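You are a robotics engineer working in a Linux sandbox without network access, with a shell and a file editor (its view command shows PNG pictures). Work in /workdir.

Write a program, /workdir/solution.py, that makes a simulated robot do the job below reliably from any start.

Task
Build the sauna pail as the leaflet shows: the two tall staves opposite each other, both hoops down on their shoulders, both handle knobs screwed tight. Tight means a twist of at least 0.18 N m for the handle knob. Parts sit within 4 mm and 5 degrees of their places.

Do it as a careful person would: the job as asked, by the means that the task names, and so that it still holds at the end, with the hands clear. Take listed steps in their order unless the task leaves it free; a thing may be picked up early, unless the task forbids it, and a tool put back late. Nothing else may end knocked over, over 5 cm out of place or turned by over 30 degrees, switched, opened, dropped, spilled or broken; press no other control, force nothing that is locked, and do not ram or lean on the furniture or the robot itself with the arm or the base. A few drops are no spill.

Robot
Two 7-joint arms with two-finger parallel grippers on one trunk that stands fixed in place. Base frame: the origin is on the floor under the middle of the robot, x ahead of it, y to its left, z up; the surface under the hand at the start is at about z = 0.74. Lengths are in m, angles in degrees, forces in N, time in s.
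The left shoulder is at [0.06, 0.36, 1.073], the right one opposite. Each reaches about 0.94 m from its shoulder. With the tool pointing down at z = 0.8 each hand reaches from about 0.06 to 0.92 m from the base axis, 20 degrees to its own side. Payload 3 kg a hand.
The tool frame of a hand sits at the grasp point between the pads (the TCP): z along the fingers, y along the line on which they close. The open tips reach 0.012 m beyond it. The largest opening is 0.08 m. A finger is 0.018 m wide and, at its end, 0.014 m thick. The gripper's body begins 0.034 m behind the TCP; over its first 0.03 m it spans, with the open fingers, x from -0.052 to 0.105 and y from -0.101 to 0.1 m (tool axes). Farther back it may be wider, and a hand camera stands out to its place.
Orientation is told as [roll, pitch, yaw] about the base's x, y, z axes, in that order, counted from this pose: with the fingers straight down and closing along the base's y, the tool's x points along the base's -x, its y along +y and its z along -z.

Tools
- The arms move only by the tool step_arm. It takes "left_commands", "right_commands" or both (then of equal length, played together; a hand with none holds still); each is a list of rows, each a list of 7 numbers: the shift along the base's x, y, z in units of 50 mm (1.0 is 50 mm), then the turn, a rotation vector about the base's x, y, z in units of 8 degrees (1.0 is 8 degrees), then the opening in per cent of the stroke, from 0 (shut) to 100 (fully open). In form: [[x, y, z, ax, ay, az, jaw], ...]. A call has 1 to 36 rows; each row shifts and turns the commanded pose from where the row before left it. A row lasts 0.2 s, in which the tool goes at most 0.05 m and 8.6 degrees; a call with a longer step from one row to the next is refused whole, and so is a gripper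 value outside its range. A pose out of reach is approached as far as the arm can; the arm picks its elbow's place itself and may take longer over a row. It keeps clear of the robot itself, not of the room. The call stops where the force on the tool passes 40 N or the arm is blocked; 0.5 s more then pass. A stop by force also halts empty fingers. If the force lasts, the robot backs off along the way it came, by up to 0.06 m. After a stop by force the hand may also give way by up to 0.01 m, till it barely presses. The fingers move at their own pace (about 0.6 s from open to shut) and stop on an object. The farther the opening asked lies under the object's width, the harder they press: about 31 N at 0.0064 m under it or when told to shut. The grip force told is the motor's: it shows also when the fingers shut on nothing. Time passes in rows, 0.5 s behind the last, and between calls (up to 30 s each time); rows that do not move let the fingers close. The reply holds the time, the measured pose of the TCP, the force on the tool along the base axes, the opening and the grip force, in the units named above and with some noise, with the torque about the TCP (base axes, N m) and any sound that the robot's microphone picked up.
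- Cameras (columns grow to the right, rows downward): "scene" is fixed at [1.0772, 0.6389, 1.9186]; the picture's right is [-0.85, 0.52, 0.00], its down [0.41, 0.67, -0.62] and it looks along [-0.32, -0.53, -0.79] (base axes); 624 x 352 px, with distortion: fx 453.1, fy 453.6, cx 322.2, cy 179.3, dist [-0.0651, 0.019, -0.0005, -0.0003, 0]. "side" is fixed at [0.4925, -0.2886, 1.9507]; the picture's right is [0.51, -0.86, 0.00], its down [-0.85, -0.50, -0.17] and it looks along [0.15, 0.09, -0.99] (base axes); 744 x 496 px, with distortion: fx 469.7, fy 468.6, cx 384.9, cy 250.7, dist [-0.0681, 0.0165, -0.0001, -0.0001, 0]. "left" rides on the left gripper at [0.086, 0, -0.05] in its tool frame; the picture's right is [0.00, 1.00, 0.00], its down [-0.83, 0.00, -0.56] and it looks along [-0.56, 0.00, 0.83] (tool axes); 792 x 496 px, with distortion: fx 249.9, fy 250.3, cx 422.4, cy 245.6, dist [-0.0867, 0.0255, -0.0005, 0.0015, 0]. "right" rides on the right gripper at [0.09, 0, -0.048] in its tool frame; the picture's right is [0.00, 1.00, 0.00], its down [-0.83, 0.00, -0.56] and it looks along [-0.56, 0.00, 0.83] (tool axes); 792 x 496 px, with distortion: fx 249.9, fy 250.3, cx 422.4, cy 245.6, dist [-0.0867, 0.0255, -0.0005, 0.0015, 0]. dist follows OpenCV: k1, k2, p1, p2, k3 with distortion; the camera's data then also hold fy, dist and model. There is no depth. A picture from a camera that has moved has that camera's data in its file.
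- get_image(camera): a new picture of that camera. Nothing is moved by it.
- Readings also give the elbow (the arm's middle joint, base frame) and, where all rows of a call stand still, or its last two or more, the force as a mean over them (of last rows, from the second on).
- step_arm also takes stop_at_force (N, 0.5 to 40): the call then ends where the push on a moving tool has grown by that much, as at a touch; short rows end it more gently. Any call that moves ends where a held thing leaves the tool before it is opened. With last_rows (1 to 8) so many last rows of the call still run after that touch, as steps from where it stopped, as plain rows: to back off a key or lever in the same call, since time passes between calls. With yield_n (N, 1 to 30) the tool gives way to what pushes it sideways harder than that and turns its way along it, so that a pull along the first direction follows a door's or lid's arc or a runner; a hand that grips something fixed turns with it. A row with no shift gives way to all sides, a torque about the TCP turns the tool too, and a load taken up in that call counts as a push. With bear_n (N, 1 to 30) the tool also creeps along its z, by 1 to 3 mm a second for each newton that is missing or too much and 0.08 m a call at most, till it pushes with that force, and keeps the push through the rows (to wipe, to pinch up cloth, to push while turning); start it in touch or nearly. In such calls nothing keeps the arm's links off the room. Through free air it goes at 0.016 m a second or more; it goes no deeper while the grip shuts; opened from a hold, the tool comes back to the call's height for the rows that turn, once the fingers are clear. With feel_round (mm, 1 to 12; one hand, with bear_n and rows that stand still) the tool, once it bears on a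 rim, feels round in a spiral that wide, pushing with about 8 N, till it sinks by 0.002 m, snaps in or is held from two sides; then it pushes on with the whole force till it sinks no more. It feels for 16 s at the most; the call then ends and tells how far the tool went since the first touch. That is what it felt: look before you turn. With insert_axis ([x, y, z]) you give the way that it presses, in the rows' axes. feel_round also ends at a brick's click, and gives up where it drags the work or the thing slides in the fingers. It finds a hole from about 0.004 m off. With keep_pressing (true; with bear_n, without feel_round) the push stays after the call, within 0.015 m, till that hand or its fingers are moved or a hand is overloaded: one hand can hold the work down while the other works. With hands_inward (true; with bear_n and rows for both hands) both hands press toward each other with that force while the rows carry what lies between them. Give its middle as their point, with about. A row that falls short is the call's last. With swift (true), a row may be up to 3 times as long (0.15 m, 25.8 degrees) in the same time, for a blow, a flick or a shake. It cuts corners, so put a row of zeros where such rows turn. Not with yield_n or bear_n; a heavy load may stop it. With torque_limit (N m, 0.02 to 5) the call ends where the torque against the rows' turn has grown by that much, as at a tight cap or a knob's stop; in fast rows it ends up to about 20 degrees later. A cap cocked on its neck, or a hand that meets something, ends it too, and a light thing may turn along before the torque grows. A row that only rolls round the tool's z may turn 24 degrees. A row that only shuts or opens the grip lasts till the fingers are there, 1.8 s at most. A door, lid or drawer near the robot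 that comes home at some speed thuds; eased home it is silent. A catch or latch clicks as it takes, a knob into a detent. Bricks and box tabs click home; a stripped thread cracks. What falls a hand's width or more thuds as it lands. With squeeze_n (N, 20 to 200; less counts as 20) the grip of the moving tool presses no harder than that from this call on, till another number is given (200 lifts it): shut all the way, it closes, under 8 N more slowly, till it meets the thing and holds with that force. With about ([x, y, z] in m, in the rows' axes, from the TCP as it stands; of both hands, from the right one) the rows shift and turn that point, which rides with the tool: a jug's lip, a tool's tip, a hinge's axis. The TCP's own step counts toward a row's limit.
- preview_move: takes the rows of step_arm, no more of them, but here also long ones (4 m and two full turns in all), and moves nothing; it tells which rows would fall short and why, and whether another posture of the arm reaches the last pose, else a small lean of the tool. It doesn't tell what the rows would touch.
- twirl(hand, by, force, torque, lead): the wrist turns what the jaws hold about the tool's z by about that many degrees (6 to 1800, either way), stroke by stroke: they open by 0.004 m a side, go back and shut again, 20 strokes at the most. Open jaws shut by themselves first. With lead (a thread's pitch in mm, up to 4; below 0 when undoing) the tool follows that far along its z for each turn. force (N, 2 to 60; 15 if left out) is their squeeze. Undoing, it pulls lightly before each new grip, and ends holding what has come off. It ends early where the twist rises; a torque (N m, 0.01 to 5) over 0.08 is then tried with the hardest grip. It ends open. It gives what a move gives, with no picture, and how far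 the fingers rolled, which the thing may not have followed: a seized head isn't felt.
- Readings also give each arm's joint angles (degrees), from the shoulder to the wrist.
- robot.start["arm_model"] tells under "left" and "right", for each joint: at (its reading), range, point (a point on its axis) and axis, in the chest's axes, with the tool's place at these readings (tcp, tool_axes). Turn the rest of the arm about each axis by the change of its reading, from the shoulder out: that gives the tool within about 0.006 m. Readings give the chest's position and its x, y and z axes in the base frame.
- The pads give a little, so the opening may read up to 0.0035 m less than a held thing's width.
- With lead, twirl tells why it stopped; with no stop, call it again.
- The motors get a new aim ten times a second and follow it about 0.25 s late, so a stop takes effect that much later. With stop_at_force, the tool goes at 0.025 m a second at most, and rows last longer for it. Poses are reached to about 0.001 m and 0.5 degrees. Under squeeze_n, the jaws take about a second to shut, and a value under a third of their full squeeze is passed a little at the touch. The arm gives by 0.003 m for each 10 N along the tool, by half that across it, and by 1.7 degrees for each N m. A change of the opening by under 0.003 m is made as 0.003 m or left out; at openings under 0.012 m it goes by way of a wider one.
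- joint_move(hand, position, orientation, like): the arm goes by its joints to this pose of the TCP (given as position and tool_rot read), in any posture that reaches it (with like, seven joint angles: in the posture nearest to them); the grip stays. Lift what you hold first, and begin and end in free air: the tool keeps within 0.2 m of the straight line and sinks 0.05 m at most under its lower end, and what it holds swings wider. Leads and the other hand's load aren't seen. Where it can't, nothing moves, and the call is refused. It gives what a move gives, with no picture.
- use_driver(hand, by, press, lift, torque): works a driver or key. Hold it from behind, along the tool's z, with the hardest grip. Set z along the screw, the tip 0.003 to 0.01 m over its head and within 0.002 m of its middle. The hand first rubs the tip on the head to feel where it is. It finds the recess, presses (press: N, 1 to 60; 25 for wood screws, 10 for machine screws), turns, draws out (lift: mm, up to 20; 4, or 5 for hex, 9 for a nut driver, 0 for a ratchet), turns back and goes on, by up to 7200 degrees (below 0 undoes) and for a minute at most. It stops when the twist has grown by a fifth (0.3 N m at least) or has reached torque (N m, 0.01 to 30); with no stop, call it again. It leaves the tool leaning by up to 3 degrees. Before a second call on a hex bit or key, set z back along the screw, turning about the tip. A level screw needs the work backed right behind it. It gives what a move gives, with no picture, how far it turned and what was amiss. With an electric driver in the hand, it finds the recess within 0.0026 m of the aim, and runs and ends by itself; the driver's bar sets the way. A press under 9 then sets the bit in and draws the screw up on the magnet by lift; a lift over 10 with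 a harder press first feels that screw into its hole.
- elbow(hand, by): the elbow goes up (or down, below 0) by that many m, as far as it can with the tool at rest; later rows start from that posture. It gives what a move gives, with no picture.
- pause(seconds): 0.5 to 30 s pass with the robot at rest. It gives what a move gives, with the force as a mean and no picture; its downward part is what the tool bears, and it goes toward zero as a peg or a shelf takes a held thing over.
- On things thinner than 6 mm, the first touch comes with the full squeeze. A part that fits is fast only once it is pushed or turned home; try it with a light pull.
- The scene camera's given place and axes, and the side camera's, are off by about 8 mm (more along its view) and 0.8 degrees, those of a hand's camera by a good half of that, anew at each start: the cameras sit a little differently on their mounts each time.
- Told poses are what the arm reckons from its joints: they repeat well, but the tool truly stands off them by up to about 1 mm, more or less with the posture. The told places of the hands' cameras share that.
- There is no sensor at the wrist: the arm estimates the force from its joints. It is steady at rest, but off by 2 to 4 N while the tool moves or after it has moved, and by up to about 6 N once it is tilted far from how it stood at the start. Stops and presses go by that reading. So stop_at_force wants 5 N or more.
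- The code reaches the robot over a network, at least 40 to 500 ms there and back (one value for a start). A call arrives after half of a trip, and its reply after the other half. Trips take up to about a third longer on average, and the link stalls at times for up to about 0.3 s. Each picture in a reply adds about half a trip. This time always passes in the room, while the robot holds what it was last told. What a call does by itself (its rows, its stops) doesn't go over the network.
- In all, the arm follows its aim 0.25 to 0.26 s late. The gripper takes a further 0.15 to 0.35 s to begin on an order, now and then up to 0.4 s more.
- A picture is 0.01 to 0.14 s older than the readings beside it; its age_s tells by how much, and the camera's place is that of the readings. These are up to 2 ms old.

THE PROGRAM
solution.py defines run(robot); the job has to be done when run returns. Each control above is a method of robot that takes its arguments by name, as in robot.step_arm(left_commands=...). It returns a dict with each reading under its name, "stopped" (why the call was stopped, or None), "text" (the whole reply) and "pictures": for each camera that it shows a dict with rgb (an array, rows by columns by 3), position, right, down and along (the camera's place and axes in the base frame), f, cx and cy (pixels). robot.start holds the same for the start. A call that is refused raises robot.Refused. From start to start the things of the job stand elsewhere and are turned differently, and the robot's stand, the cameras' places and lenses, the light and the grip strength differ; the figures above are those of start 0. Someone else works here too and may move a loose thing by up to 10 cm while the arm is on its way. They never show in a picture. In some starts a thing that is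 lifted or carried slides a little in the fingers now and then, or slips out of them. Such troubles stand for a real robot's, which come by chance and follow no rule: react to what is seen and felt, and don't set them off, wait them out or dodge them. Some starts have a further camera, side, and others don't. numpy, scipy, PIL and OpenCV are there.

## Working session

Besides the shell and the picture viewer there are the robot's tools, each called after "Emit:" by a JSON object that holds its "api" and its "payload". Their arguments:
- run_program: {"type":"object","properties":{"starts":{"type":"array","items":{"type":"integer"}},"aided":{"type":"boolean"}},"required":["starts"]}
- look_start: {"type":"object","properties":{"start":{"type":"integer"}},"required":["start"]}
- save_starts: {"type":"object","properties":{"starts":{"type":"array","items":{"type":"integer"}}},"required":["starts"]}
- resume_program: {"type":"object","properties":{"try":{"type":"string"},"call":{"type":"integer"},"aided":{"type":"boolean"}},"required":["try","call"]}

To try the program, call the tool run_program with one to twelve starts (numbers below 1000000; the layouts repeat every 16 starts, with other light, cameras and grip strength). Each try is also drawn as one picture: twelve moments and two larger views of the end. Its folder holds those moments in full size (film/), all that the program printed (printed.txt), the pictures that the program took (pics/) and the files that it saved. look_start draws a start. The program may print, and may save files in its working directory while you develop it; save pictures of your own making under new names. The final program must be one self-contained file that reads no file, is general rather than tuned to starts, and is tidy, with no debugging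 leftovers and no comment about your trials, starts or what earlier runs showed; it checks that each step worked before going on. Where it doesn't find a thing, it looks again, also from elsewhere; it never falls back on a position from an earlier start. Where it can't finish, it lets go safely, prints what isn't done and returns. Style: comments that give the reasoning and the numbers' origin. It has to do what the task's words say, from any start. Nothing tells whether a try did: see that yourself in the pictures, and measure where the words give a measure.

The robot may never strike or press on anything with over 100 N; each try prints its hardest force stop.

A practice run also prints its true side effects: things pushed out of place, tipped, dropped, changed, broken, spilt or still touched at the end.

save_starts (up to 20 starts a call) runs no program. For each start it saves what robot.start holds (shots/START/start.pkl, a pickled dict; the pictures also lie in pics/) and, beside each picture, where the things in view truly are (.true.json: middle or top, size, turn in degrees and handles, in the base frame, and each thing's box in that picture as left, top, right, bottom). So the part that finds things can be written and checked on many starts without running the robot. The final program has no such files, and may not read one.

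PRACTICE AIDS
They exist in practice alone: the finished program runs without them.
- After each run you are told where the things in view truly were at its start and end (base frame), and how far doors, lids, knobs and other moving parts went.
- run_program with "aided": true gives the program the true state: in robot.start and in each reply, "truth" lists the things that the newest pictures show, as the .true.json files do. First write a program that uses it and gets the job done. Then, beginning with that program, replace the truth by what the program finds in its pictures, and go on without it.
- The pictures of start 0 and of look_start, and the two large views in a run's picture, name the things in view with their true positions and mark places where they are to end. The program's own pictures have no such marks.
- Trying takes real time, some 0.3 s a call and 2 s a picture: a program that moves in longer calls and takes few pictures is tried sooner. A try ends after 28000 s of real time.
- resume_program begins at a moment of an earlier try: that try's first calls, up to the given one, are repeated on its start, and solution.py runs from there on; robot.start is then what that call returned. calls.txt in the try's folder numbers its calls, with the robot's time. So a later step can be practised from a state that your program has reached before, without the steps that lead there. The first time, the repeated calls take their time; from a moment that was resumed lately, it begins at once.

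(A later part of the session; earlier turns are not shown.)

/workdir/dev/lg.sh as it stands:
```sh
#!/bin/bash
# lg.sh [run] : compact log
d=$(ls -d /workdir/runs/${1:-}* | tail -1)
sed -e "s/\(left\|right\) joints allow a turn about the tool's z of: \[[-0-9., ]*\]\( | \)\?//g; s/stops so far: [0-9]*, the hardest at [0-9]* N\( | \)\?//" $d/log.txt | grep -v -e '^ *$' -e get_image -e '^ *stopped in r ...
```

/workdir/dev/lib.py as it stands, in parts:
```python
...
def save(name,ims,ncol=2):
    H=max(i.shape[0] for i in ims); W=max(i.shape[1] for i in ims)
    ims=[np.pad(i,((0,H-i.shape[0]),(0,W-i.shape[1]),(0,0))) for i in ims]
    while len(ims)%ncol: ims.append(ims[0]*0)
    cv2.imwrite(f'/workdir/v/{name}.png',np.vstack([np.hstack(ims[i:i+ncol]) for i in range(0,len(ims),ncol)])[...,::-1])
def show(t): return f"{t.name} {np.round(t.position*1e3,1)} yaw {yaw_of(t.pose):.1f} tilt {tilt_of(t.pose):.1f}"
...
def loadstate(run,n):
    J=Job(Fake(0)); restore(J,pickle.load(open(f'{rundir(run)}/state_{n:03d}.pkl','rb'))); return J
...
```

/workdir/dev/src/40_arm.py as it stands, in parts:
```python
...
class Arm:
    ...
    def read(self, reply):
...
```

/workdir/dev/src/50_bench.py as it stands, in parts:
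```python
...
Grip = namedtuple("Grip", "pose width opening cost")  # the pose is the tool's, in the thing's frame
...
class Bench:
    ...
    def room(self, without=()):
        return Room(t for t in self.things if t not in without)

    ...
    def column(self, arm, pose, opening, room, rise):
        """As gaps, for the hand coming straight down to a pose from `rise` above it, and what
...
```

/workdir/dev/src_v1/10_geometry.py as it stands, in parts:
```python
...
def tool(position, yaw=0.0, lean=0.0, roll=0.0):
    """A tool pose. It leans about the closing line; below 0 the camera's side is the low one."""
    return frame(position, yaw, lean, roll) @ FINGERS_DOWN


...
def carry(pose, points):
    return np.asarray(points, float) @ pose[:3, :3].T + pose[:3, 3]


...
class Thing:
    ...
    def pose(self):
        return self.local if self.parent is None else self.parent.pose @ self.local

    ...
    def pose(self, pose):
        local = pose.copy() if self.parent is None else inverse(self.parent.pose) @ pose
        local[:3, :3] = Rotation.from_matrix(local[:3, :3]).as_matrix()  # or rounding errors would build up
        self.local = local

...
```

```bash
cd /workdir; for k in 1 8 12; do echo == $k; dev/lg.sh 029_start$k | tail -12 | cut -c1-260; ls runs/029_start$k | grep state | tail -3; done; ls runs/029_start1 | grep -v -e look_ -e state_
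```

```text
== 1
 > follow liner ok 0.83 n=22 in hand [-0.7 -1.4 0.2] [0.5 -0.4 -0.1]
 > track pail ok 0.92 n=153 moved [-0. -0.3 0.2] [-0. 0. -0.] -> pail [736.8 -197.4 740.4] yaw 32.6 tilt 0.1
 > excess liner 0.6 of -3 [0. 0.7 0.4] [-0. 0.1 -0.2]
#224 t=618.5 right rows=2 p=[0.7339, -0.1282, 0.9081] r=[-0.8, -0.4, 2.4] F=[-0.8, 0.4, 0.6] w=0.0301 g=0.1
 > STATE 224 set_bar 
 > TROUBLE the handle bar is out of reach
 > STATE 224 set_bar 
 > TROUBLE the handle bar is out of reach
 > STATE 224 set_bar 
 > TROUBLE the handle bar is out of reach
 > EXC Trouble('the handle bar is out of reach') fetch:1267 < set_bar:1291 < attempt:1404 < build:1421
 > STATE 224 end
state_208.pkl
state_224.pkl
state_249.pkl
== 8
 > follow liner ok 0.95 n=5 in hand [0.6 0.4 1.3] [-0.3 -0.2 -0.]
 > track pail ok 0.87 n=174 moved [0.1 -0.4 0.2] [0. -0. 0.] -> pail [740.4 -211. 740.6] yaw 33.1 tilt 0.1
 > excess liner 0.9 of -3 [0.8 -1.1 0.2] [-0.5 -0.1 0.2]
#232 t=673.6 right rows=2 p=[0.7432, -0.2802, 0.9069] r=[0.7, 0.2, 3.3] F=[-0.7, 0.9, 1.1] w=0.0303 g=0.0
 > STATE 232 set_bar 
 > TROUBLE the handle bar is out of reach
 > STATE 232 set_bar 
 > TROUBLE the handle bar is out of reach
 > STATE 232 set_bar 
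 > TROUBLE the handle bar is out of reach
 > EXC Trouble('the handle bar is out of reach') fetch:1267 < set_bar:1291 < attempt:1404 < build:1421
 > STATE 232 end
state_198.pkl
state_216.pkl
state_232.pkl
== 12
 > follow liner ok 0.83 n=22 in hand [-0.7 -1.4 0.2] [0.5 -0.4 -0.1]
 > track pail ok 0.92 n=153 moved [-0. -0.3 0.2] [-0. 0. -0.] -> pail [736.8 -197.4 740.4] yaw 32.6 tilt 0.1
 > excess liner 0.6 of -3 [0. 0.7 0.4] [-0. 0.1 -0.2]
#224 t=618.5 right rows=2 p=[0.7339, -0.1282, 0.9081] r=[-0.8, -0.4, 2.4] F=[-0.8, 0.4, 0.6] w=0.0301 g=0.1
 > STATE 224 set_bar 
 > TROUBLE the handle bar is out of reach
 > STATE 224 set_bar 
 > TROUBLE the handle bar is out of reach
 > STATE 224 set_bar 
 > TROUBLE the handle bar is out of reach
 > EXC Trouble('the handle bar is out of reach') fetch:1267 < set_bar:1291 < attempt:1404 < build:1421
 > STATE 224 end
state_192.pkl
state_209.pkl
state_224.pkl
calls.txt
film
film.png
log.txt
pics
printed.txt
solution.py
```

```bash
cd /workdir; sed -i 's|^d=.*|d=/workdir/runs/$1; [ -d "$d" ] \|\| d=$(ls -d /workdir/runs/${1:-}* \| tail -1)|' dev/lg.sh; dev/lg.sh 029_start1 | tail -8 | cut -c1-260
cat > dev/t8.py <<'E'
exec(open('/workdir/dev/lib.py').read())
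def say(*a): print(*a)
import sys
def topview(J,name,extra=()):
    im=np.full((900,700,3),255,np.uint8)
    def px(p): return np.c_[(0.3-p[:,1])*700,(1.25-p[:,0])*1000].astype(np.int32)*1
    im=np.full((800,1100,3),255,np.uint8)
    def px(p): return np.c_[(0.35-p[:,1])*1000,(1.1-p[:,0])*1000].astype(np.int32)
    for t in J.things:
        for s in t.shape.solids: cv2.polylines(im,[cv2.convexHull(px(carry(t.pose,s)))],True,(0,0,0),1)
    for sh,p in extra:
        for s in sh.solids: cv2.polylines(im,[cv2.convexHull(px(carry(p,s)))],True,(255,0,0),1)
    return im
if __name__=='__main__':
  ims=[]
  for k,n in ((1,249),(8,232),(12,224)):
    J=loadstate((29,k),n); print(k,[show(t) for t in [J.pail,J.bar]+J.knobs], J.area)
    ims.append(cv2.resize(topview(J,''),None,fx=.7,fy=.7,interpolation=cv2.INTER_AREA))
  save('a',ims,2)
E
python dev/t8.py
```

```text
 > STATE 249 set_knob knob 6
 > TROUBLE the knob is out of reach
 > STATE 249 set_knob knob 6
 > TROUBLE the knob is out of reach
 > STATE 249 set_knob knob 6
 > TROUBLE the knob is out of reach
 > EXC Trouble('the knob is out of reach') fetch:1267 < start_knob:1315 < set_knob:1337 < attempt:1404 < build:1424
 > STATE 249 end
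1 ['pail [ 726.6 -207.6  740.9] yaw 40.2 tilt 0.0', 'handle bar [ 726.5 -207.9  963.9] yaw 40.2 tilt 0.0', 'knob [ 663.6 -364.8  739.8] yaw -6.8 tilt 0.0', 'knob [ 678.3 -443.   739.4] yaw 3.4 tilt 0.0'] (array([ 0.53777303, -0.68956126]), array([1.00708945, 0.26968784]))
8 ['pail [ 740.4 -211.   740.6] yaw 33.1 tilt 0.1', 'handle bar [ 606.8 -213.   740.4] yaw 103.6 tilt 0.0', 'knob [ 586.6 -377.9  739.8] yaw -18.8 tilt 0.0', 'knob [ 651.5 -473.3  739.5] yaw -0.1 tilt 0.0'] (array([ 0.54112027, -0.68616742]), array([0.99185256, 0.2476276 ]))
12 ['pail [ 736.8 -197.4  740.4] yaw 32.6 tilt 0.1', 'handle bar [ 605.5 -175.5  740.3] yaw 89.2 tilt 0.0', 'knob [ 679.6 -449.8  739.4] yaw -23.3 tilt 0.0', 'knob [ 613.  -369.7  739.5] yaw 62.4 tilt 0.0'] (array([ 0.54343629, -0.67879552]), array([0.91677289, 0.29100241]))
```

View /workdir/v/a.png

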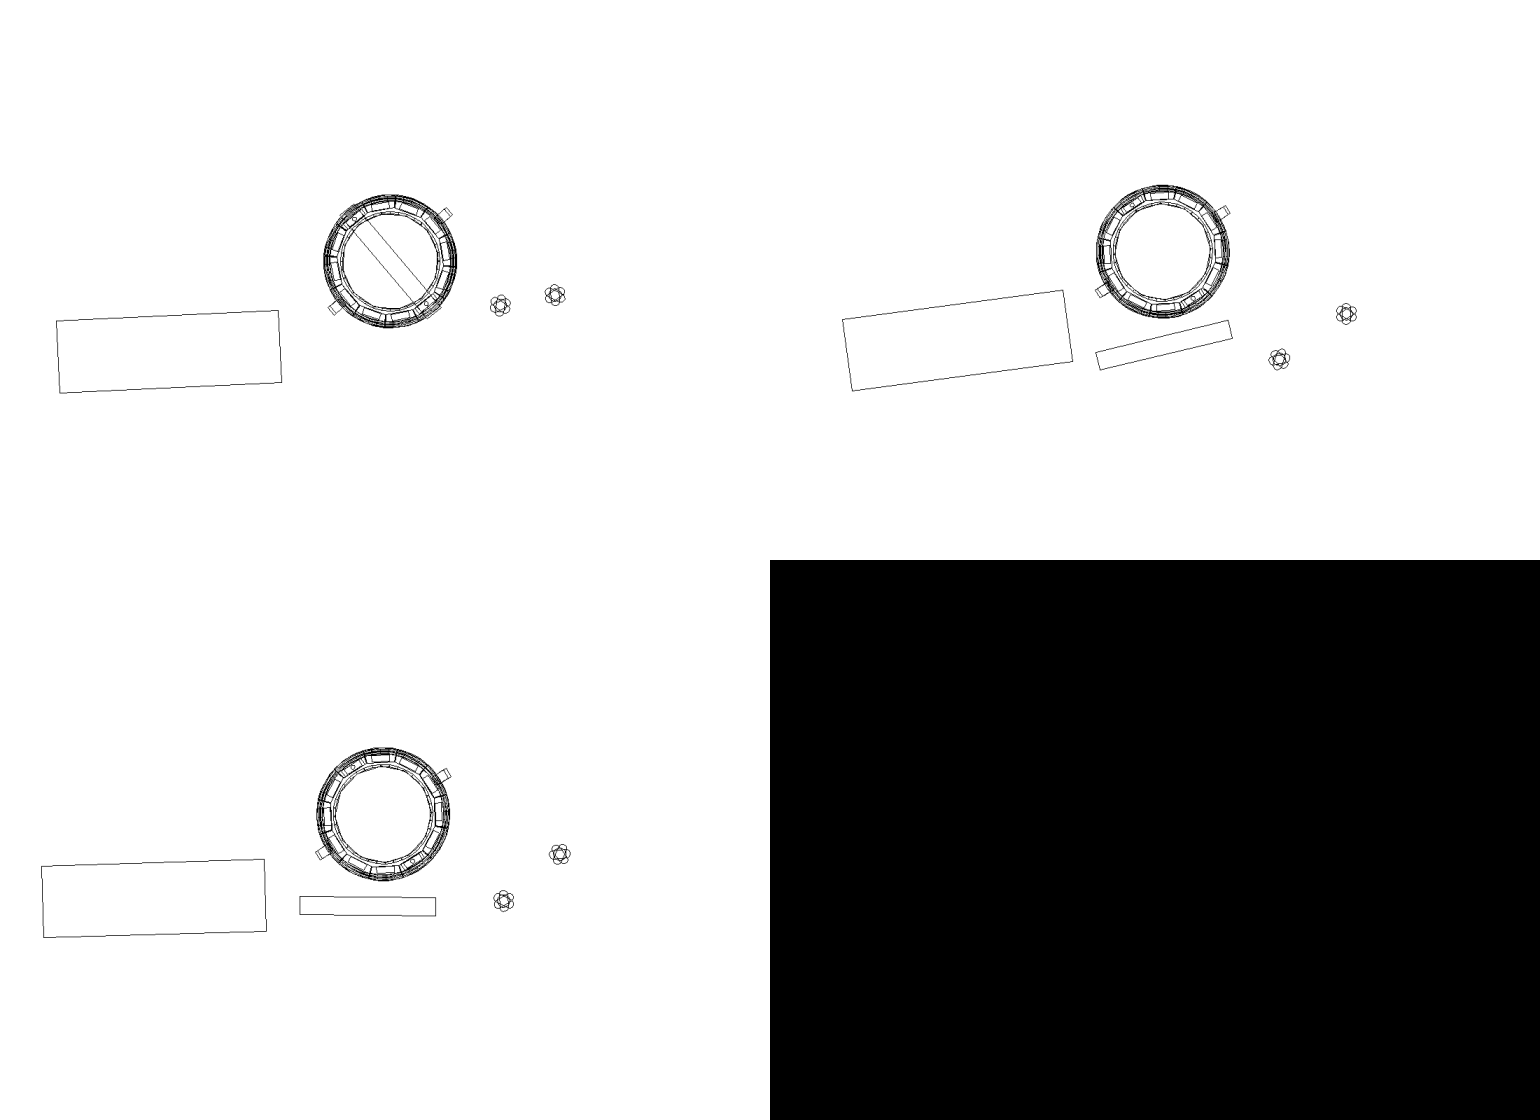

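```bash
cd /workdir; cat > dev/t9.py <<'E'
exec(open('/workdir/dev/t8.py').read().split("if __name__")[0])
J=loadstate((29,1),249); K=J.knobs[0]; R=J.right
print([t.name for t in J.room([K]).things])
for yaw in range(0,360,30):
  for lean in (0,-20,20):
    g=Grip(tool((0,0,0.015),yaw,lean),0.029,0.05,0)
    gaps,cost=J.column(R,K.pose@g.pose,g.opening,J.room([K]),0.05)
    print(yaw,lean,None if gaps is None else (round(gaps[:-1].min()*1e3,1),J.room([K]).things[gaps[:-1].argmin()].name,round(gaps[-1]*1e3,1),round(cost,1)),end=' | ')
  print()
E
python dev/t9.py; dev/lg.sh 029_start6 | grep -n -e STATE -e TROUBLE -e search -e FAILED | cut -c1-170 | sed -n 1,60p; dev/lg.sh 029_start9 | grep -n -e STATE -e TROUBLE -e search -e FAILED | cut -c1-170
```

```text
['pail', 'rack', 'short stave', 'short stave', 'short stave', 'short stave', 'short stave', 'short stave', 'tall stave', 'tall stave', 'short stave', 'short stave', 'short stave', 'short stave', 'liner', 'wide hoop', 'narrow hoop', 'handle bar', 'knob']
0 0 (np.float64(-21.8), 'wide hoop', np.float64(3.3), np.float64(0.0)) | 0 -20 (np.float64(-14.2), 'wide hoop', np.float64(0.9), np.float64(0.0)) | 0 20 (np.float64(-40.8), 'handle bar', np.float64(0.9), np.float64(0.0)) | 
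30 0 (np.float64(-0.6), 'tall stave', np.float64(3.3), np.float64(0.0)) | 30 -20 (np.float64(-14.5), 'handle bar', np.float64(0.9), np.float64(0.0)) | 30 20 (np.float64(-45.1), 'handle bar', np.float64(0.9), np.float64(0.0)) | 
60 0 (np.float64(1.7), 'tall stave', np.float64(3.3), np.float64(0.0)) | 60 -20 (np.float64(-10.4), 'handle bar', np.float64(0.9), np.float64(0.0)) | 60 20 (np.float64(-20.8), 'handle bar', np.float64(0.9), np.float64(0.0)) | 
90 0 (np.float64(-2.8), 'narrow hoop', np.float64(3.3), np.float64(0.0)) | 90 -20 (np.float64(-6.5), 'handle bar', np.float64(0.9), np.float64(0.0)) | 90 20 (np.float64(-45.9), 'handle bar', np.float64(0.9), np.float64(0.0)) | 
120 0 (np.float64(-12.3), 'short stave', np.float64(3.3), np.float64(0.0)) | 120 -20 (np.float64(-9.9), 'handle bar', np.float64(0.9), np.float64(0.0)) | 120 20 (np.float64(-18.9), 'wide hoop', np.float64(0.9), np.float64(0.0)) | 
150 0 (np.float64(-22.4), 'wide hoop', np.float64(3.3), np.float64(0.0)) | 150 -20 (np.float64(-20.5), 'handle bar', np.float64(0.9), np.float64(0.0)) | 150 20 (np.float64(-26.9), 'wide hoop', np.float64(0.9), np.float64(0.0)) | 
180 0 (np.float64(-21.8), 'wide hoop', np.float64(3.3), np.float64(0.0)) | 180 -20 (np.float64(-40.8), 'handle bar', np.float64(0.9), np.float64(0.0)) | 180 20 (np.float64(-14.2), 'wide hoop', np.float64(0.9), np.float64(0.0)) | 
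210 0 (np.float64(-0.6), 'tall stave', np.float64(3.3), np.float64(0.0)) | 210 -20 (np.float64(-45.1), 'handle bar', np.float64(0.9), np.float64(0.0)) | 210 20 (np.float64(-14.5), 'handle bar', np.float64(0.9), np.float64(0.0)) | 
240 0 (np.float64(-15.0), 'tall stave', np.float64(3.3), np.float64(0.1)) | 240 -20 (np.float64(-19.6), 'liner', np.float64(0.9), np.float64(0.5)) | 240 20 (np.float64(-10.4), 'handle bar', np.float64(0.9), np.float64(0.0)) | 
270 0 (np.float64(-9.2), 'tall stave', np.float64(3.3), np.float64(0.0)) | 270 -20 (np.float64(-48.0), 'handle bar', np.float64(0.9), np.float64(0.2)) | 270 20 (np.float64(-6.5), 'handle bar', np.float64(0.9), np.float64(0.0)) | 
300 0 (np.float64(-0.6), 'short stave', np.float64(3.3), np.float64(0.0)) | 300 -20 (np.float64(-18.9), 'wide hoop', np.float64(0.9), np.float64(0.0)) | 300 20 (np.float64(-9.9), 'handle bar', np.float64(0.9), np.float64(0.0)) | 
330 0 (np.float64(-22.4), 'wide hoop', np.float64(3.3), np.float64(0.0)) | 330 -20 (np.float64(-26.9), 'wide hoop', np.float64(0.9), np.float64(0.0)) | 330 20 (np.float64(-20.5), 'handle bar', np.float64(0.9), np.float64(0.0)) | 
9: > search True 1.00 n=374 pail [734.4 -186.7 733.7] yaw -7.5 tilt 0.5
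10: > search True 0.88 n=1208 rack [621. 114.1 740.] yaw -175.6 tilt 0.1
11: > search True 0.93 n=361 liner [628.2 -584.9 739.4] yaw 2.0 tilt 0.1
12: > search True 0.97 n=758 wide hoop [899.8 93.9 740.9] yaw 95.7 tilt 0.0
13: > search True 0.99 n=652 narrow hoop [811.8 -467.2 740.9] yaw 90.1 tilt 0.0
14: > search True 1.00 n=592 handle bar [561.9 -218.6 740.5] yaw 87.4 tilt 0.0
15: > search True 0.99 n=178 knob [582.7 -410.2 739.5] yaw 21.9 tilt 0.0
16: > search True 0.99 n=172 knob [683.9 -430.6 740.] yaw 21.6 tilt 0.0
25: > STATE 18 next_stave 
26: > STATE 18 bring_near 
27: > STATE 18 choose_handle 
49: > STATE 31 next_stave 
70: > STATE 43 next_stave 
92: > STATE 56 next_stave 
112: > STATE 67 next_stave 
132: > STATE 78 next_stave 
152: > STATE 89 next_stave 
173: > STATE 101 next_stave 
194: > STATE 113 next_stave 
214: > STATE 124 next_stave 
234: > STATE 135 next_stave 
256: > STATE 148 next_stave 
285: > STATE 165 set_hoop wide hoop
333: > follow wide hoop FAILED 0.00 n=0 in hand [-0.1 0.9 -0.2] [0.4 -0.2 0.]
334: > track pail FAILED 0.31 n=3 moved [0. 0. 0.] [0. 0. 0.] -> pail [728.4 -188.9 739.3] yaw 21.9 tilt 0.2
340: > follow wide hoop FAILED 0.00 n=0 in hand [-0. 0.8 -0.1] [0.1 -0.1 0.]
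344: > STATE 203 set_hoop narrow hoop
370: > follow narrow hoop FAILED 0.00 n=0 in hand [0.5 0.4 -0.3] [-0.1 -0.4 0.]
371: > track pail FAILED 0.65 n=109 moved [0. 0. 0.] [0. 0. 0.] -> pail [731.6 -187.5 741.] yaw 22.3 tilt 0.1
374: > STATE 219 set_liner 
403: > STATE 235 set_bar 
407: > track handle bar FAILED 0.01 n=148 moved [0. 0. 0.] [0. 0. 0.] -> handle bar [561.9 -218.6 740.5] yaw 87.4 tilt 0.0
408: > search True 0.67 n=137 handle bar [556.3 -175.6 741.3] yaw 86.9 tilt 0.0
409: > TROUBLE the handle bar is not where it was
410: > STATE 237 set_bar 
415: > track handle bar FAILED 0.64 n=140 moved [0. 0. 0.] [0. -0. 0.] -> handle bar [556.3 -175.6 741.3] yaw 86.9 tilt 0.0
416: > search True 0.95 n=137 handle bar [557.3 -153.4 740.5] yaw 87.1 tilt 0.0
417: > TROUBLE the handle bar is not where it was
418: > STATE 240 set_bar 
458: > STATE 265 set_knob knob 6
514: > STATE 301 set_knob knob 0
557: > STATE 327 inspect
567: > STATE 335 end
9: > search True 1.00 n=374 pail [747.8 -196.6 744.2] yaw -8.9 tilt 0.4
10: > search True 0.87 n=1096 rack [603.7 109.5 740.5] yaw 178.7 tilt 0.1
11: > search True 0.97 n=351 liner [609.7 -591.9 739.8] yaw 4.1 tilt 0.0
12: > search True 0.97 n=771 wide hoop [803.2 61.5 740.8] yaw 109.2 tilt 0.0
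13: > search True 0.97 n=648 narrow hoop [810.6 -488.7 740.4] yaw 93.4 tilt 0.1
14: > search True 1.00 n=582 handle bar [583.4 -167.2 740.5] yaw 96.7 tilt 0.0
15: > search True 1.00 n=176 knob [651.8 -387.6 739.6] yaw -19.3 tilt 0.0
16: > search True 0.99 n=171 knob [593.7 -399.3 739.5] yaw -1.4 tilt 0.0
25: > STATE 18 next_stave 
26: > STATE 18 bring_near 
29: > track pail FAILED 0.02 n=305 moved [0. 0. 0.] [0. 0. 0.] -> pail [752.3 -201.1 740.5] yaw -9.2 tilt 0.1
30: > search True 1.00 n=296 pail [744.9 -274.9 740.6] yaw -9.0 tilt 0.1
31: > TROUBLE the pail is not where it was
32: > STATE 20 next_stave 
33: > STATE 20 bring_near 
34: > STATE 20 choose_handle 
56: > STATE 33 next_stave 
77: > STATE 45 next_stave 
97: > STATE 56 next_stave 
106: > TROUBLE the short stave has slipped out
109: > STATE 64 dropped
115: > STATE 68 end
```

```bash
cd /workdir; for k in 2 3 9; do echo == $k; dev/lg.sh 029_start$k | grep -B9 -A4 'slipped' | cut -c1-230; grep -c next_stave runs/029_start$k/log.txt; done; cat runs/029_start3/printed.txt | tail; grep -n -A3 "left the tool" runs/029_start3/log.txt | cut -c1-700
```

```text
== 2
 > STATE 55 next_stave 
 > PICK right short stave [596.8 161.2 767.9] yaw 177.7 tilt 0.1 [-90. -14. 0.] [0.001 0. 0.111] slot 8
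#56 t=157.0 right rows=36 p=[0.5959, 0.1607, 0.9269] r=[0.0, -13.9, 87.8] F=[-3.5, -0.7, 1.7] w=0.0357 g=0.2
#57 t=157.8 right rows=1 p=[0.596, 0.1607, 0.9272] r=[0.0, -13.9, 87.8] F=[-3.5, -0.8, 1.8] w=0.0357 g=0.1
 > arrived [0.9 0.2 0.5] [-0. -0. -0.1] posture (-54, 0, (0.628), ([0.25, -0.18, 1.27])) elbow [0.28 -0.21 1.26]
 > track rack ok 0.93 n=252 moved [0.2 -0.7 0.1] [-0.1 -0.1 0.] -> rack [626.4 81.1 741.1] yaw 177.8 tilt 0.0
#59 t=160.4 right rows=9 p=[0.597, 0.1628, 0.8785] r=[-0.2, -14.3, 87.8] F=[-1.9, -0.6, 1.1] w=0.0357 g=0.1
#60 t=161.9 right rows=2 p=[0.5968, 0.163, 0.879] r=[-0.2, -14.3, 87.8] F=[-2.0, -0.4, 2.0] w=0.0122 g=32.4
#61 t=163.7 right rows=33 p=[0.5966, 0.1625, 0.9279] r=[-0.2, -14.3, 87.8] F=[-2.1, 1.6, 0.1] w=0.0 g=24.9 stop=row 5: the held thing left the tool
 > TROUBLE the short stave has slipped out
#62 t=165.3 pause right rows=0 {'seconds': 1} p=[0.5965, 0.1627, 0.9279] r=[-0.2, -14.3, 87.8] F=[-2.2, 1.6, 0.2] w=0.0 g=25.6
#63 t=166.8 right rows=2 p=[0.5965, 0.1627, 0.928] r=[-0.2, -14.3, 87.8] F=[-2.1, 1.6, 0.2] w=0.0361 g=0.0
 > STATE 63 dropped
#64 t=170.4 right rows=15 p=[0.5979, 0.1627, 1.0395] r=[-0.2, 0.1, 0.1] F=[-1.4, -1.7, 1.0] w=0.0361 g=0.1
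4
== 3
 > STATE 101 next_stave 
 > PICK right short stave [574. 227.9 767.7] yaw 176.4 tilt 0.1 [-90. -30. 0.] [0.001 0.005 0.111] slot 7
#102 t=278.5 right rows=35 p=[0.5736, 0.2223, 0.9259] r=[-0.2, -29.5, 86.2] F=[2.2, -0.4, 0.9] w=0.0356 g=0.2
#103 t=279.8 elbow right rows=0 {'by': 0.021880391651147857} p=[0.5737, 0.2224, 0.9261] r=[-0.1, -29.5, 86.7] F=[2.2, -0.1, -0.2] w=0.0356 g=0.0
 > arrived [1.4 -0.6 1.] [-0. 0.4 -0.3] posture (-66, 0, (0.622), ([0.24, -0.16, 1.26])) elbow [0.28 -0.2 1.25]
 > track rack ok 0.96 n=117 moved [-0.5 -0.6 -0.2] [-0.2 0. 0.1] -> rack [599.1 94.1 740.7] yaw 176.5 tilt 0.1
#105 t=282.3 right rows=9 p=[0.575, 0.2216, 0.8777] r=[0.0, -30.2, 86.1] F=[3.6, -1.0, 2.5] w=0.0356 g=0.0
#106 t=283.7 right rows=2 p=[0.575, 0.2216, 0.8776] r=[0.0, -30.1, 86.1] F=[3.6, -0.9, 2.4] w=0.0116 g=31.7
#107 t=289.2 right rows=36 p=[0.5745, 0.2213, 0.9491] r=[-0.1, -30.2, 86.1] F=[2.7, -1.2, 0.0] w=0.0 g=25.2 stop=row 7: the held thing left the tool
 > TROUBLE the short stave has slipped out
#108 t=290.8 pause right rows=0 {'seconds': 1} p=[0.5747, 0.2211, 0.9486] r=[0.0, -30.2, 86.1] F=[2.8, -1.2, 0.1] w=0.0 g=25.3
#109 t=292.2 right rows=2 p=[0.5748, 0.2211, 0.9486] r=[0.0, -30.2, 86.1] F=[2.9, -1.2, 0.1] w=0.0359 g=0.0
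 > STATE 109 dropped
#110 t=295.8 right rows=15 p=[0.5425, 0.1896, 1.0398] r=[-0.1, 0.1, -0.2] F=[0.1, -1.3, 0.5] w=0.0359 g=0.1
8
== 9
 > STATE 56 next_stave 
 > PICK right short stave [636.4 82.6 767.5] yaw 178.6 tilt 0.0 [-90. -14. 0.] [0.001 0. 0.111] slot 2
#57 t=155.0 right rows=26 p=[0.6352, 0.0827, 0.9246] r=[0.2, -14.1, 88.3] F=[-1.7, -1.0, 0.1] w=0.0358 g=0.1
#58 t=156.2 elbow right rows=0 {'by': 0.022901622260919297} p=[0.6358, 0.0831, 0.9248] r=[0.2, -14.1, 88.2] F=[-1.2, -1.0, -0.2] w=0.0358 g=0.2
 > arrived [0.2 0. 2.7] [-0.1 -0.1 0.4] posture (-64, 1, (0.612), ([0.26, -0.21, 1.28])) elbow [0.3 -0.26 1.27]
 > track rack ok 0.86 n=284 moved [-0.2 0.1 0.1] [-0. 0.1 0.] -> rack [604.2 109.8 740.6] yaw 178.6 tilt 0.0
#60 t=158.9 right rows=9 p=[0.6341, 0.0818, 0.8789] r=[0.2, -14.1, 88.8] F=[2.0, -0.4, 1.3] w=0.0358 g=0.0
#61 t=160.3 right rows=2 p=[0.6342, 0.0818, 0.8789] r=[0.1, -14.1, 88.8] F=[2.3, -0.3, 1.4] w=0.0122 g=36.1
#62 t=161.8 right rows=30 p=[0.634, 0.0808, 0.9314] r=[0.2, -14.1, 88.8] F=[0.2, -1.1, 1.1] w=0.0 g=28.0 stop=row 5: the held thing left the tool
 > TROUBLE the short stave has slipped out
#63 t=163.4 pause right rows=0 {'seconds': 1} p=[0.6343, 0.0808, 0.9315] r=[0.2, -14.1, 88.8] F=[0.0, -0.9, 0.7] w=0.0 g=27.8
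#64 t=164.8 right rows=2 p=[0.6343, 0.0808, 0.9315] r=[0.2, -14.1, 88.8] F=[0.0, -0.9, 0.7] w=0.0358 g=0.0
 > STATE 64 dropped
#65 t=168.5 right rows=15 p=[0.6346, 0.0811, 1.0391] r=[-0.1, 0.0, -0.1] F=[-0.2, -2.1, 0.4] w=0.0358 g=0.0
5
EXC KeyError('stave dropped') recover:1395 < attempt:1406 < build:1414
calls 113 clock 299.6 cpu 39
283:#107 t=289.2 step_arm right rows=36 {} p=[0.5745, 0.2213, 0.9491] r=[-0.1, -30.2, 86.1] F=[2.7, -1.2, 0.0] M=[0.22, 0.16, 0.23] w=0.0 g=25.2 q=[29, 40, 22, 89, 12, 30, -53] stop=stopped in row 7 (right hand): the held thing left the tool; the commanded pose is now the measured one
284:    right joints allow a turn about the tool's z of: [190.0, -190.0] | stopped in row 7 (right hand): the held thing left the tool; the commanded pose is now the measured one
285-  > TROUBLE the short stave has slipped out
286-#108 t=290.8 pause right rows=0 {'seconds': 1} p=[0.5747, 0.2211, 0.9486] r=[0.0, -30.2, 86.1] F=[2.8, -1.2, 0.1] M=[0.22, 0.18, 0.23] w=0.0 g=25.3 q=[29, 40, 22, 89, 12, 30, -53] stop=None
287-#109 t=292.2 step_arm right rows=2 {} p=[0.5748, 0.2211, 0.9486] r=[0.0, -30.2, 86.1] F=[2.9, -1.2, 0.1] M=[0.22, 0.18, 0.23] w=0.0359 g=0.0 q=[29, 40, 22, 89, 12, 30, -53] stop=None
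```

```bash
cd /workdir; dev/lg.sh 029_start5 | sed -n '25,140p' | cut -c1-200
```

```text
 > STATE 18 next_stave 
 > STATE 18 bring_near 
#19 t=59.8 right rows=12 p=[0.7644, -0.2212, 0.8065] r=[-0.3, 0.1, 11.1] F=[3.0, -2.5, -0.9] w=0.0599 g=0.1
 > arrived [1.1 0.9 -0.5] [0.3 0.1 -0.] posture (0, 0, (0.634), ([0.35, -0.3 , 1.21])) elbow [0.35 -0.33 1.21]
 > track pail ok 1.00 n=317 moved [0.2 -0.1 -0.] [-0. -0. -0.] -> pail [775.6 -220. 741.] yaw 3.2 tilt 0.0
#21 t=62.8 right rows=8 touch p=[0.766, -0.2217, 0.7807] r=[0.0, -0.2, 11.0] F=[1.8, -1.5, -0.3] w=0.0599 g=0.1 stop=row 8: TOUCH
#22 t=65.2 right rows=8 {'bear_n': 10} p=[0.7349, -0.228, 0.7805] r=[0.0, -0.6, 11.0] F=[6.5, -1.1, 8.9] w=0.0599 g=0.0
#23 t=68.1 right rows=11 p=[0.7316, -0.2286, 0.8736] r=[0.0, -0.1, 11.0] F=[3.0, -0.4, -1.7] w=0.0599 g=0.1
 > track pail ok 1.00 n=374 moved [1. 0. 0.1] [-0. 0. -0.2] -> pail [743.1 -226.4 741.1] yaw 3.0 tilt 0.0
 > STATE 24 choose_handle 
 > PICK right tall stave [658.4 203.8 767.4] yaw 173.9 tilt 0.0 [-90. -30. 0.] [-0. 0. 0.186] slot 6
#25 t=73.5 right rows=15 p=[0.6587, 0.2031, 1.0197] r=[-0.2, -30.0, 83.8] F=[1.7, -0.9, -3.5] w=0.0359 g=0.1
#26 t=74.9 elbow right rows=0 {'by': 0.01716663156674403} p=[0.6588, 0.203, 1.0197] r=[-0.1, -30.0, 83.8] F=[0.8, 0.4, -1.7] w=0.0359 g=0.0
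 > arrived [1.1 -0.2 0.2] [0.1 -0. 0.1] posture (-58, 1, (0.674), ([0.27, -0.18, 1.24])) elbow [0.3 -0.22 1.24]
 > track rack ok 0.94 n=208 moved [-0.4 0.1 0.4] [-0.1 0. 0.1] -> rack [617.6 128.2 740.8] yaw 174.0 tilt 0.1
#28 t=78.2 right rows=11 p=[0.6601, 0.204, 0.9535] r=[-0.1, -29.9, 84.3] F=[1.4, 0.9, -0.1] w=0.0359 g=0.1
#29 t=79.9 right rows=2 p=[0.6601, 0.2039, 0.9534] r=[-0.1, -29.9, 84.3] F=[0.9, 1.0, 0.0] w=0.0104 g=23.2
#30 t=88.3 right rows=36 p=[0.6714, -0.272, 1.0276] r=[0.2, -30.0, 122.7] F=[0.5, -2.0, -1.8] w=0.0104 g=22.9
#31 t=89.6 right rows=3 p=[0.6717, -0.2724, 1.0144] r=[0.2, -30.0, 122.6] F=[-0.2, -0.4, -1.4] w=0.0104 g=23.2
 > arrived [-0.1 -0.2 0.8] [0. 0. 0.4] posture (-130, 1, (0.604), ([0.27, -0.36, 1.33])) elbow [0.27 -0.4 1.32]
 > follow tall stave ok 0.94 n=78 in hand [0.3 1.5 -0.] [-0. -0.1 -0.1]
 > track pail ok 1.00 n=183 moved [0.2 0.4 -0.3] [0. -0. 0.] -> pail [743.1 -226. 740.7] yaw 33.1 tilt 0.1
#33 t=93.0 right rows=11 touch p=[0.6724, -0.2724, 0.9801] r=[-0.4, -30.2, 123.4] F=[-1.2, 1.0, -0.6] w=0.0104 g=23.2
 > follow tall stave ok 0.92 n=79 in hand [0.2 1.5 0.1] [0. -0. 0.]
 > track pail ok 0.99 n=172 moved [0.1 0.1 -0.1] [0. 0. 0.] -> pail [743.1 -225.9 740.7] yaw 33.1 tilt 0.1
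 > excess tall stave 26.3 of 26 [4.8 -0.4 26.2] [-0.2 0.3 0.2]
#35 t=96.5 right rows=12 touch p=[0.6773, -0.2687, 0.9542] r=[0.2, -30.0, 123.0] F=[-1.3, 0.9, 5.7] w=0.0104 g=23.6
 > follow tall stave ok 0.88 n=73 in hand [0.6 1.6 0.2] [0.1 -0.1 -0.2]
 > track pail ok 1.00 n=184 moved [0. -0.2 -0.1] [-0. -0. 0.] -> pail [743.2 -226. 740.6] yaw 33.1 tilt 0.1
 > excess tall stave 0.6 of -3 [0.4 -0.2 0.5] [0. -0.3 -0.1]
#37 t=98.8 right rows=2 p=[0.6774, -0.2688, 0.9542] r=[0.1, -30.0, 123.1] F=[-0.1, 0.7, -0.8] w=0.0363 g=0.0
 > STATE 37 next_stave 
 > PICK right tall stave [664.3 256.5 768.] yaw 174.0 tilt 0.1 [-90. -40. 0.] [-0. 0. 0.186] slot 0
#38 t=105.1 right rows=24 p=[0.6632, 0.256, 1.0179] r=[0.2, -40.1, 83.9] F=[0.9, -0.5, -3.7] w=0.0363 g=0.0
 > arrived [2.2 1.2 2.1] [-0.2 -0. 0.1] posture (-64, 2, (0.692), ([0.28, -0.16, 1.21])) elbow [0.3 -0.19 1.2]
 > track rack ok 0.99 n=122 moved [0.3 -0. -0.1] [0. -0.1 -0.] -> rack [617.3 128.3 740.7] yaw 173.9 tilt 0.0
#40 t=108.5 right rows=11 p=[0.6667, 0.256, 0.9527] r=[0.2, -40.1, 83.9] F=[-0.5, 0.1, -1.2] w=0.0363 g=0.1
#41 t=110.2 right rows=2 p=[0.6666, 0.2561, 0.9525] r=[0.3, -40.1, 83.4] F=[-0.7, -0.5, -1.8] w=0.0104 g=23.4
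#42 t=116.9 right rows=29 p=[0.8134, -0.1793, 1.0159] r=[-0.4, -40.0, -56.4] F=[0.6, 0.0, -0.9] w=0.0048 g=23.5
#43 t=118.6 elbow right rows=0 {'by': 0.047251312216340935} p=[0.8136, -0.1796, 1.0164] r=[-0.4, -40.0, -56.4] F=[-0.1, -1.4, -1.6] w=0.0048 g=23.1
 > arrived [-0.6 -0.6 -1.7] [0.1 -0. -0.4] posture (96, 2, (0.665), ([0.31, -0.26, 1.25])) elbow [0.3 -0.22 1.25]
 > follow tall stave FAILED 0.34 n=78 in hand [0. -0. 0.] [0. 0. 0.]
 > track pail ok 0.97 n=176 moved [-0.8 -0.5 -0.1] [-0. 0.1 0.] -> pail [742.8 -226.9 740.5] yaw 33.1 tilt 0.0
#45 t=121.3 right rows=11 touch p=[0.8132, -0.1794, 1.0107] r=[0.1, -39.8, -57.2] F=[1.4, -1.3, 0.5] w=0.0048 g=23.5 stop=row 6: TOUCH
 > follow tall stave FAILED 0.31 n=77 in hand [0. -0. 0.] [0. 0. 0.]
 > track pail ok 0.96 n=184 moved [-0.1 0.1 0.2] [0. -0. 0.] -> pail [742.8 -226.9 740.7] yaw 33.1 tilt 0.0
 > excess tall stave 56.4 of 26 [6.5 0.6 56.3] [0.2 0. -0.2]
#47 t=123.3 right rows=3 p=[0.8134, -0.1791, 1.0141] r=[0.2, -39.8, -57.2] F=[2.5, -1.3, -1.7] w=0.0048 g=22.9
 > follow tall stave FAILED 0.28 n=77 in hand [0. -0. 0.] [0. 0. 0.]
 > track pail ok 0.96 n=185 moved [0.1 0.2 0.1] [-0. -0. -0.] -> pail [742.8 -226.6 740.8] yaw 33.1 tilt 0.0
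#49 t=126.0 right rows=11 touch p=[0.8128, -0.1795, 1.0103] r=[0.4, -40.2, -57.4] F=[1.0, -1.0, 0.6] w=0.0048 g=23.3 stop=row 6: TOUCH
 > follow tall stave ok 0.75 n=78 SLID in hand [-9.7 -0.3 18.9] [-0.4 7.7 1.3]
 > track pail ok 0.99 n=175 moved [0.1 -0.3 0.] [0. 0. 0.] -> pail [743. -226.8 740.8] yaw 33.1 tilt 0.0
 > excess tall stave 66.3 of 26 [3.1 -5.2 63.2] [-7.9 1. 0.5]
#51 t=128.0 right rows=3 p=[0.8125, -0.1795, 1.0123] r=[0.3, -40.3, -57.0] F=[1.4, -1.7, -1.1] w=0.0048 g=22.9
 > follow tall stave ok 0.79 n=76 in hand [-10. -1.5 20.1] [-0.3 7.8 2.2]
 > track pail ok 0.99 n=171 moved [-0. 0.1 -0.] [-0. -0. 0.] -> pail [742.9 -226.7 740.8] yaw 33.1 tilt 0.0
#53 t=130.7 right rows=16 touch p=[0.8208, -0.1921, 1.0113] r=[1.5, -33.9, -58.2] F=[1.7, -2.5, -0.6] w=0.0048 g=22.9 stop=row 7: TOUCH
 > follow tall stave ok 0.84 n=84 SLID in hand [-25.4 -3.3 24.5] [-1.3 16.2 2.9]
 > track pail ok 1.00 n=166 moved [0.1 -0.3 0.1] [-0. -0. -0.1] -> pail [743.2 -226.9 740.9] yaw 33.1 tilt 0.0
 > excess tall stave 59.6 of 26 [3.8 -13.3 55.7] [-10.4 1.6 1.]
#55 t=132.6 right rows=3 p=[0.8208, -0.192, 1.0129] r=[1.7, -34.4, -58.3] F=[1.5, -1.0, -2.2] w=0.0048 g=23.1
 > follow tall stave ok 0.82 n=84 in hand [-25.8 -3.6 24.7] [-1.2 16.1 3.1]
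 > track pail ok 1.00 n=166 moved [-0. 0.2 -0.] [0. 0. 0.] -> pail [743.1 -226.8 740.8] yaw 33.1 tilt 0.0
#57 t=136.2 right rows=16 touch p=[0.8283, -0.2121, 1.01] r=[2.6, -23.9, -60.3] F=[1.8, -1.2, -0.1] w=0.0048 g=22.8 stop=row 11: TOUCH
 > follow tall stave ok 0.83 n=80 in hand [-26.2 -3.3 24.8] [-1.3 16.2 2.8]
 > track pail ok 0.99 n=188 moved [-0.1 0.1 -0.1] [-0. -0. -0.] -> pail [742.9 -226.7 740.7] yaw 33.1 tilt 0.0
 > excess tall stave 57.7 of 26 [4.1 -0.4 57.6] [-0.1 0.3 -0.7]
#59 t=138.2 right rows=3 p=[0.8284, -0.212, 1.0121] r=[2.6, -24.0, -60.4] F=[1.5, -1.2, -2.8] w=0.0048 g=23.2
 > follow tall stave ok 0.84 n=81 in hand [-26.2 -3.3 24.7] [-1.3 16.1 2.7]
 > track pail ok 0.99 n=190 moved [-0.2 0. 0.] [0. -0. 0.] -> pail [742.8 -226.8 740.7] yaw 33.1 tilt 0.0
#61 t=140.8 right rows=11 touch p=[0.8284, -0.2102, 1.0097] r=[3.1, -23.7, -60.6] F=[1.8, -0.9, -1.3] w=0.0048 g=22.6 stop=row 6: TOUCH
 > follow tall stave ok 0.85 n=80 in hand [-26. -3.3 24.6] [-1.2 16.1 2.8]
 > track pail ok 0.99 n=198 moved [0.2 -0.2 -0.1] [0. -0. 0.] -> pail [743.1 -226.9 740.7] yaw 33.2 tilt 0.0
 > excess tall stave 57.8 of 26 [6.8 1.7 57.6] [0.2 -0.2 -0.7]
#63 t=142.6 right rows=3 p=[0.8285, -0.2104, 1.0117] r=[3.1, -23.8, -60.6] F=[1.8, -1.7, -2.1] w=0.0048 g=23.0
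 > follow tall stave ok 0.86 n=81 in hand [-26. -3.3 24.4] [-1.2 16. 2.7]
 > track pail ok 1.00 n=197 moved [-0.1 0.1 0.1] [0. -0. -0.] -> pail [743. -226.8 740.8] yaw 33.1 tilt 0.0
#65 t=144.9 right rows=11 touch p=[0.8307, -0.2116, 1.0098] r=[2.6, -24.0, -59.4] F=[1.7, -1.2, -0.1] w=0.0048 g=23.1 stop=row 6: TOUCH
 > follow tall stave ok 0.83 n=81 in hand [-26. -3.3 24.4] [-1.2 15.8 2.8]
 > track pail ok 1.00 n=184 moved [-0.1 0.1 -0.1] [0. -0. 0.] -> pail [742.9 -226.8 740.6] yaw 33.1 tilt 0.0
 > excess tall stave 57.5 of 26 [5.5 -0.6 57.4] [0.2 0.2 0.3]
#67 t=146.9 right rows=3 p=[0.8303, -0.2117, 1.0119] r=[2.6, -24.0, -59.4] F=[2.7, -1.4, -1.4] w=0.0048 g=22.7
 > follow tall stave ok 0.85 n=82 in hand [-25.9 -3.2 24.2] [-1.2 15.7 2.7]
 > track pail ok 1.00 n=184 moved [0. -0. 0.3] [0. 0. -0.] -> pail [742.9 -226.8 740.9] yaw 33.1 tilt 0.0
 > TROUBLE the tall stave is caught
#69 t=149.3 pause right rows=0 {'seconds': 1} p=[0.8307, -0.2118, 1.0126] r=[2.6, -24.0, -59.4] F=[2.7, -0.9, -1.5] w=0.0048 g=23.0
 > STATE 69 next_stave 
#70 t=150.7 right rows=3 p=[0.8307, -0.2118, 1.0126] r=[2.6, -24.0, -59.4] F=[2.6, -0.7, -1.8] w=0.0048 g=23.2
 > arrived [0.1 -0.1 0.5] [-0. 0.3 -0.2] posture (84, 2, (0.676), ([0.32, -0.28, 1.25])) elbow [0.32 -0.26 1.24]
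 > follow tall stave ok 0.88 n=82 in hand [-25.6 -3.3 24.3] [-0.9 15.8 2.8]
 > track pail ok 0.99 n=188 moved [0. -0. -0.4] [-0. 0. -0.1] -> pail [742.9 -226.8 740.6] yaw 33.1 tilt 0.0
#72 t=153.0 right rows=11 touch p=[0.8291, -0.2109, 1.0097] r=[2.6, -24.0, -59.9] F=[2.3, -0.9, 0.8] w=0.0048 g=22.6 stop=row 6: TOUCH
 > follow tall stave ok 0.86 n=80 in hand [-26. -3.3 24.3] [-1. 15.7 2.8]
 > track pail ok 0.99 n=190 moved [-0.1 0.1 0.1] [0. -0. 0.] -> pail [742.8 -226.8 740.6] yaw 33.1 tilt 0.0
 > excess tall stave 57.5 of 26 [5.7 1.2 57.4] [0.3 0. -0.]
#74 t=154.7 right rows=3 p=[0.829, -0.211, 1.0128] r=[2.6, -24.0, -59.9] F=[3.3, -1.0, -0.1] w=0.0048 g=23.1
 > follow tall stave ok 0.89 n=80 in hand [-25.9 -3.3 24.4] [-0.9 15.7 2.8]
 > track pail ok 0.99 n=191 moved [0.2 -0.1 0.] [-0. -0. 0.] -> pail [743. -226.8 740.7] yaw 33.1 tilt 0.0
#76 t=157.1 right rows=11 touch p=[0.83, -0.2109, 1.0096] r=[2.7, -24.5, -59.9] F=[1.5, -1.7, 0.7] w=0.0048 g=23.0 stop=row 6: TOUCH
 > follow tall stave ok 0.86 n=82 in hand [-26. -3.2 24.2] [-1.1 15.6 2.7]
 > track pail ok 1.00 n=188 moved [-0.1 0.1 0.] [0. -0. 0.] -> pail [742.9 -226.8 740.7] yaw 33.1 tilt 0.0
 > excess tall stave 57.2 of 26 [6.5 -0.9 57.1] [-0.2 -0. -0.2]
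#78 t=159.0 right rows=3 p=[0.8296, -0.2107, 1.0123] r=[2.8, -24.5, -59.9] F=[2.0, -1.7, -2.0] w=0.0048 g=22.6
 > follow tall stave ok 0.86 n=81 in hand [-25.9 -3.2 24.3] [-1. 15.7 2.8]
 > track pail ok 1.00 n=190 moved [0.1 -0. -0.1] [0. -0. 0.] -> pail [742.9 -226.7 740.6] yaw 33.1 tilt 0.0
#80 t=161.3 right rows=11 touch p=[0.8303, -0.2098, 1.0094] r=[2.6, -24.0, -59.3] F=[3.4, -0.9, 0.6] w=0.0048 g=23.1 stop=row 6: TOUCH
 > follow tall stave ok 0.85 n=82 in hand [-25.9 -3.2 24.1] [-1.2 15.6 2.8]
 > track pail ok 1.00 n=187 moved [0.1 0. 0.] [0. -0. 0.] -> pail [743. -226.7 740.6] yaw 33.2 tilt 0.0
 > excess tall stave 57.3 of 26 [6.6 1.5 57.1] [0.4 0.2 0.3]
#82 t=163.1 right rows=3 p=[0.8303, -0.2098, 1.0123] r=[2.6, -24.1, -59.4] F=[1.3, -0.9, -2.4] w=0.0048 g=23.5
 > follow tall stave ok 0.86 n=82 in hand [-25.9 -3.2 24.1] [-1.1 15.6 2.7]
 > track pail ok 1.00 n=190 moved [-0.1 -0.1 0.1] [0. -0. -0.] -> pail [742.9 -226.8 740.7] yaw 33.1 tilt 0.0
#84 t=165.6 right rows=11 touch p=[0.8282, -0.2117, 1.0094] r=[2.7, -24.5, -59.9] F=[1.9, 0.3, -2.1] w=0.0048 g=22.5 stop=row 6: TOUCH
 > follow tall stave ok 0.85 n=78 in hand [-26.4 -3.4 24.6] [-1.3 15.6 2.9]
 > track pail ok 1.00 n=183 moved [0.2 0.1 -0.1] [-0. -0. -0.] -> pail [743. -226.6 740.5] yaw 33.1 tilt 0.0
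```

```bash
cd /workdir; ls runs | tr '\n' ' '; grep -l "left the tool" runs/*/log.txt runs/*/printed.txt 2>/dev/null; dev/lg.sh 010_start3 | tail -22 | cut -c1-220
```

```text
002_start0 003_start0 004_start0 005_start0 006_start0 007_start0 008_start0 009_start1 009_start13 009_start4 009_start5 009_start6 009_start7 010_start0 010_start11 010_start2 010_start3 010_start4 010_start9 011_start0 011_start3 011_start4 012_start4 013_start4 014_start4 015_start4 016_start4 017_start4 018_start4 019_start4 020_start4 021_start4 022_start4 023_start4 024_start4 025_start4 026_start4 027_start4 028_start4 029_start0 029_start1 029_start10 029_start11 029_start12 029_start2 029_start3 029_start5 029_start6 029_start7 029_start8 029_start9 runs/010_start3/log.txt
runs/029_start2/log.txt
runs/029_start3/log.txt
runs/029_start9/log.txt
runs/010_start3/printed.txt
 ~~~~~~~~~~~~^^^^^^^^^^^^^^^^^
 File "solution.py", line 1232, in attempt
 return step(*arguments)
 File "solution.py", line 1144, in next_stave
 self.set_stave(*plan[0])
 ~~~~~~~~~~~~~~^^^^^^^^^^
 File "solution.py", line 1322, in new
 r = old(self, *a, **k)
 File "solution.py", line 1129, in set_stave
 self.lower(arm, SLOTS[slot], [(0.006, 0, 0.06 if stave.shape is TALL else STAVE_LIFT), (0.006, 0, TENON + 0.006)])
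 ~~~~~~~~~~^^^^^^^^^^^^^^^^^^^^^^^^^^^^^^^^^^^^^^^^^^^^^^^^^^^^^^^^^^^^^^^^^^^^^^^^^^^^^^^^^^^^^^^^^^^^^^^^^^^^^^^^
 File "solution.py", line 1161, in lower
 self.travel(arm, holding(stops[0]))
 ~~~~~~~~~~~^^^^^^^^^^^^^^^^^^^^^^^^
 File "solution.py", line 1322, in new
 r = old(self, *a, **k)
 File "solution.py", line 824, in travel
 arm.go(*self.route(arm, goal), rest=1)
 ~~~~~~^^^^^^^^^^^^^^^^^^^^^^^^^^^^^^^^
 File "solution.py", line 693, in go
 raise Trouble(f"the {self.name} arm was stopped: {stopped}")
<run_path>.Trouble: the right arm was stopped: row 23: the held thing left the tool
```

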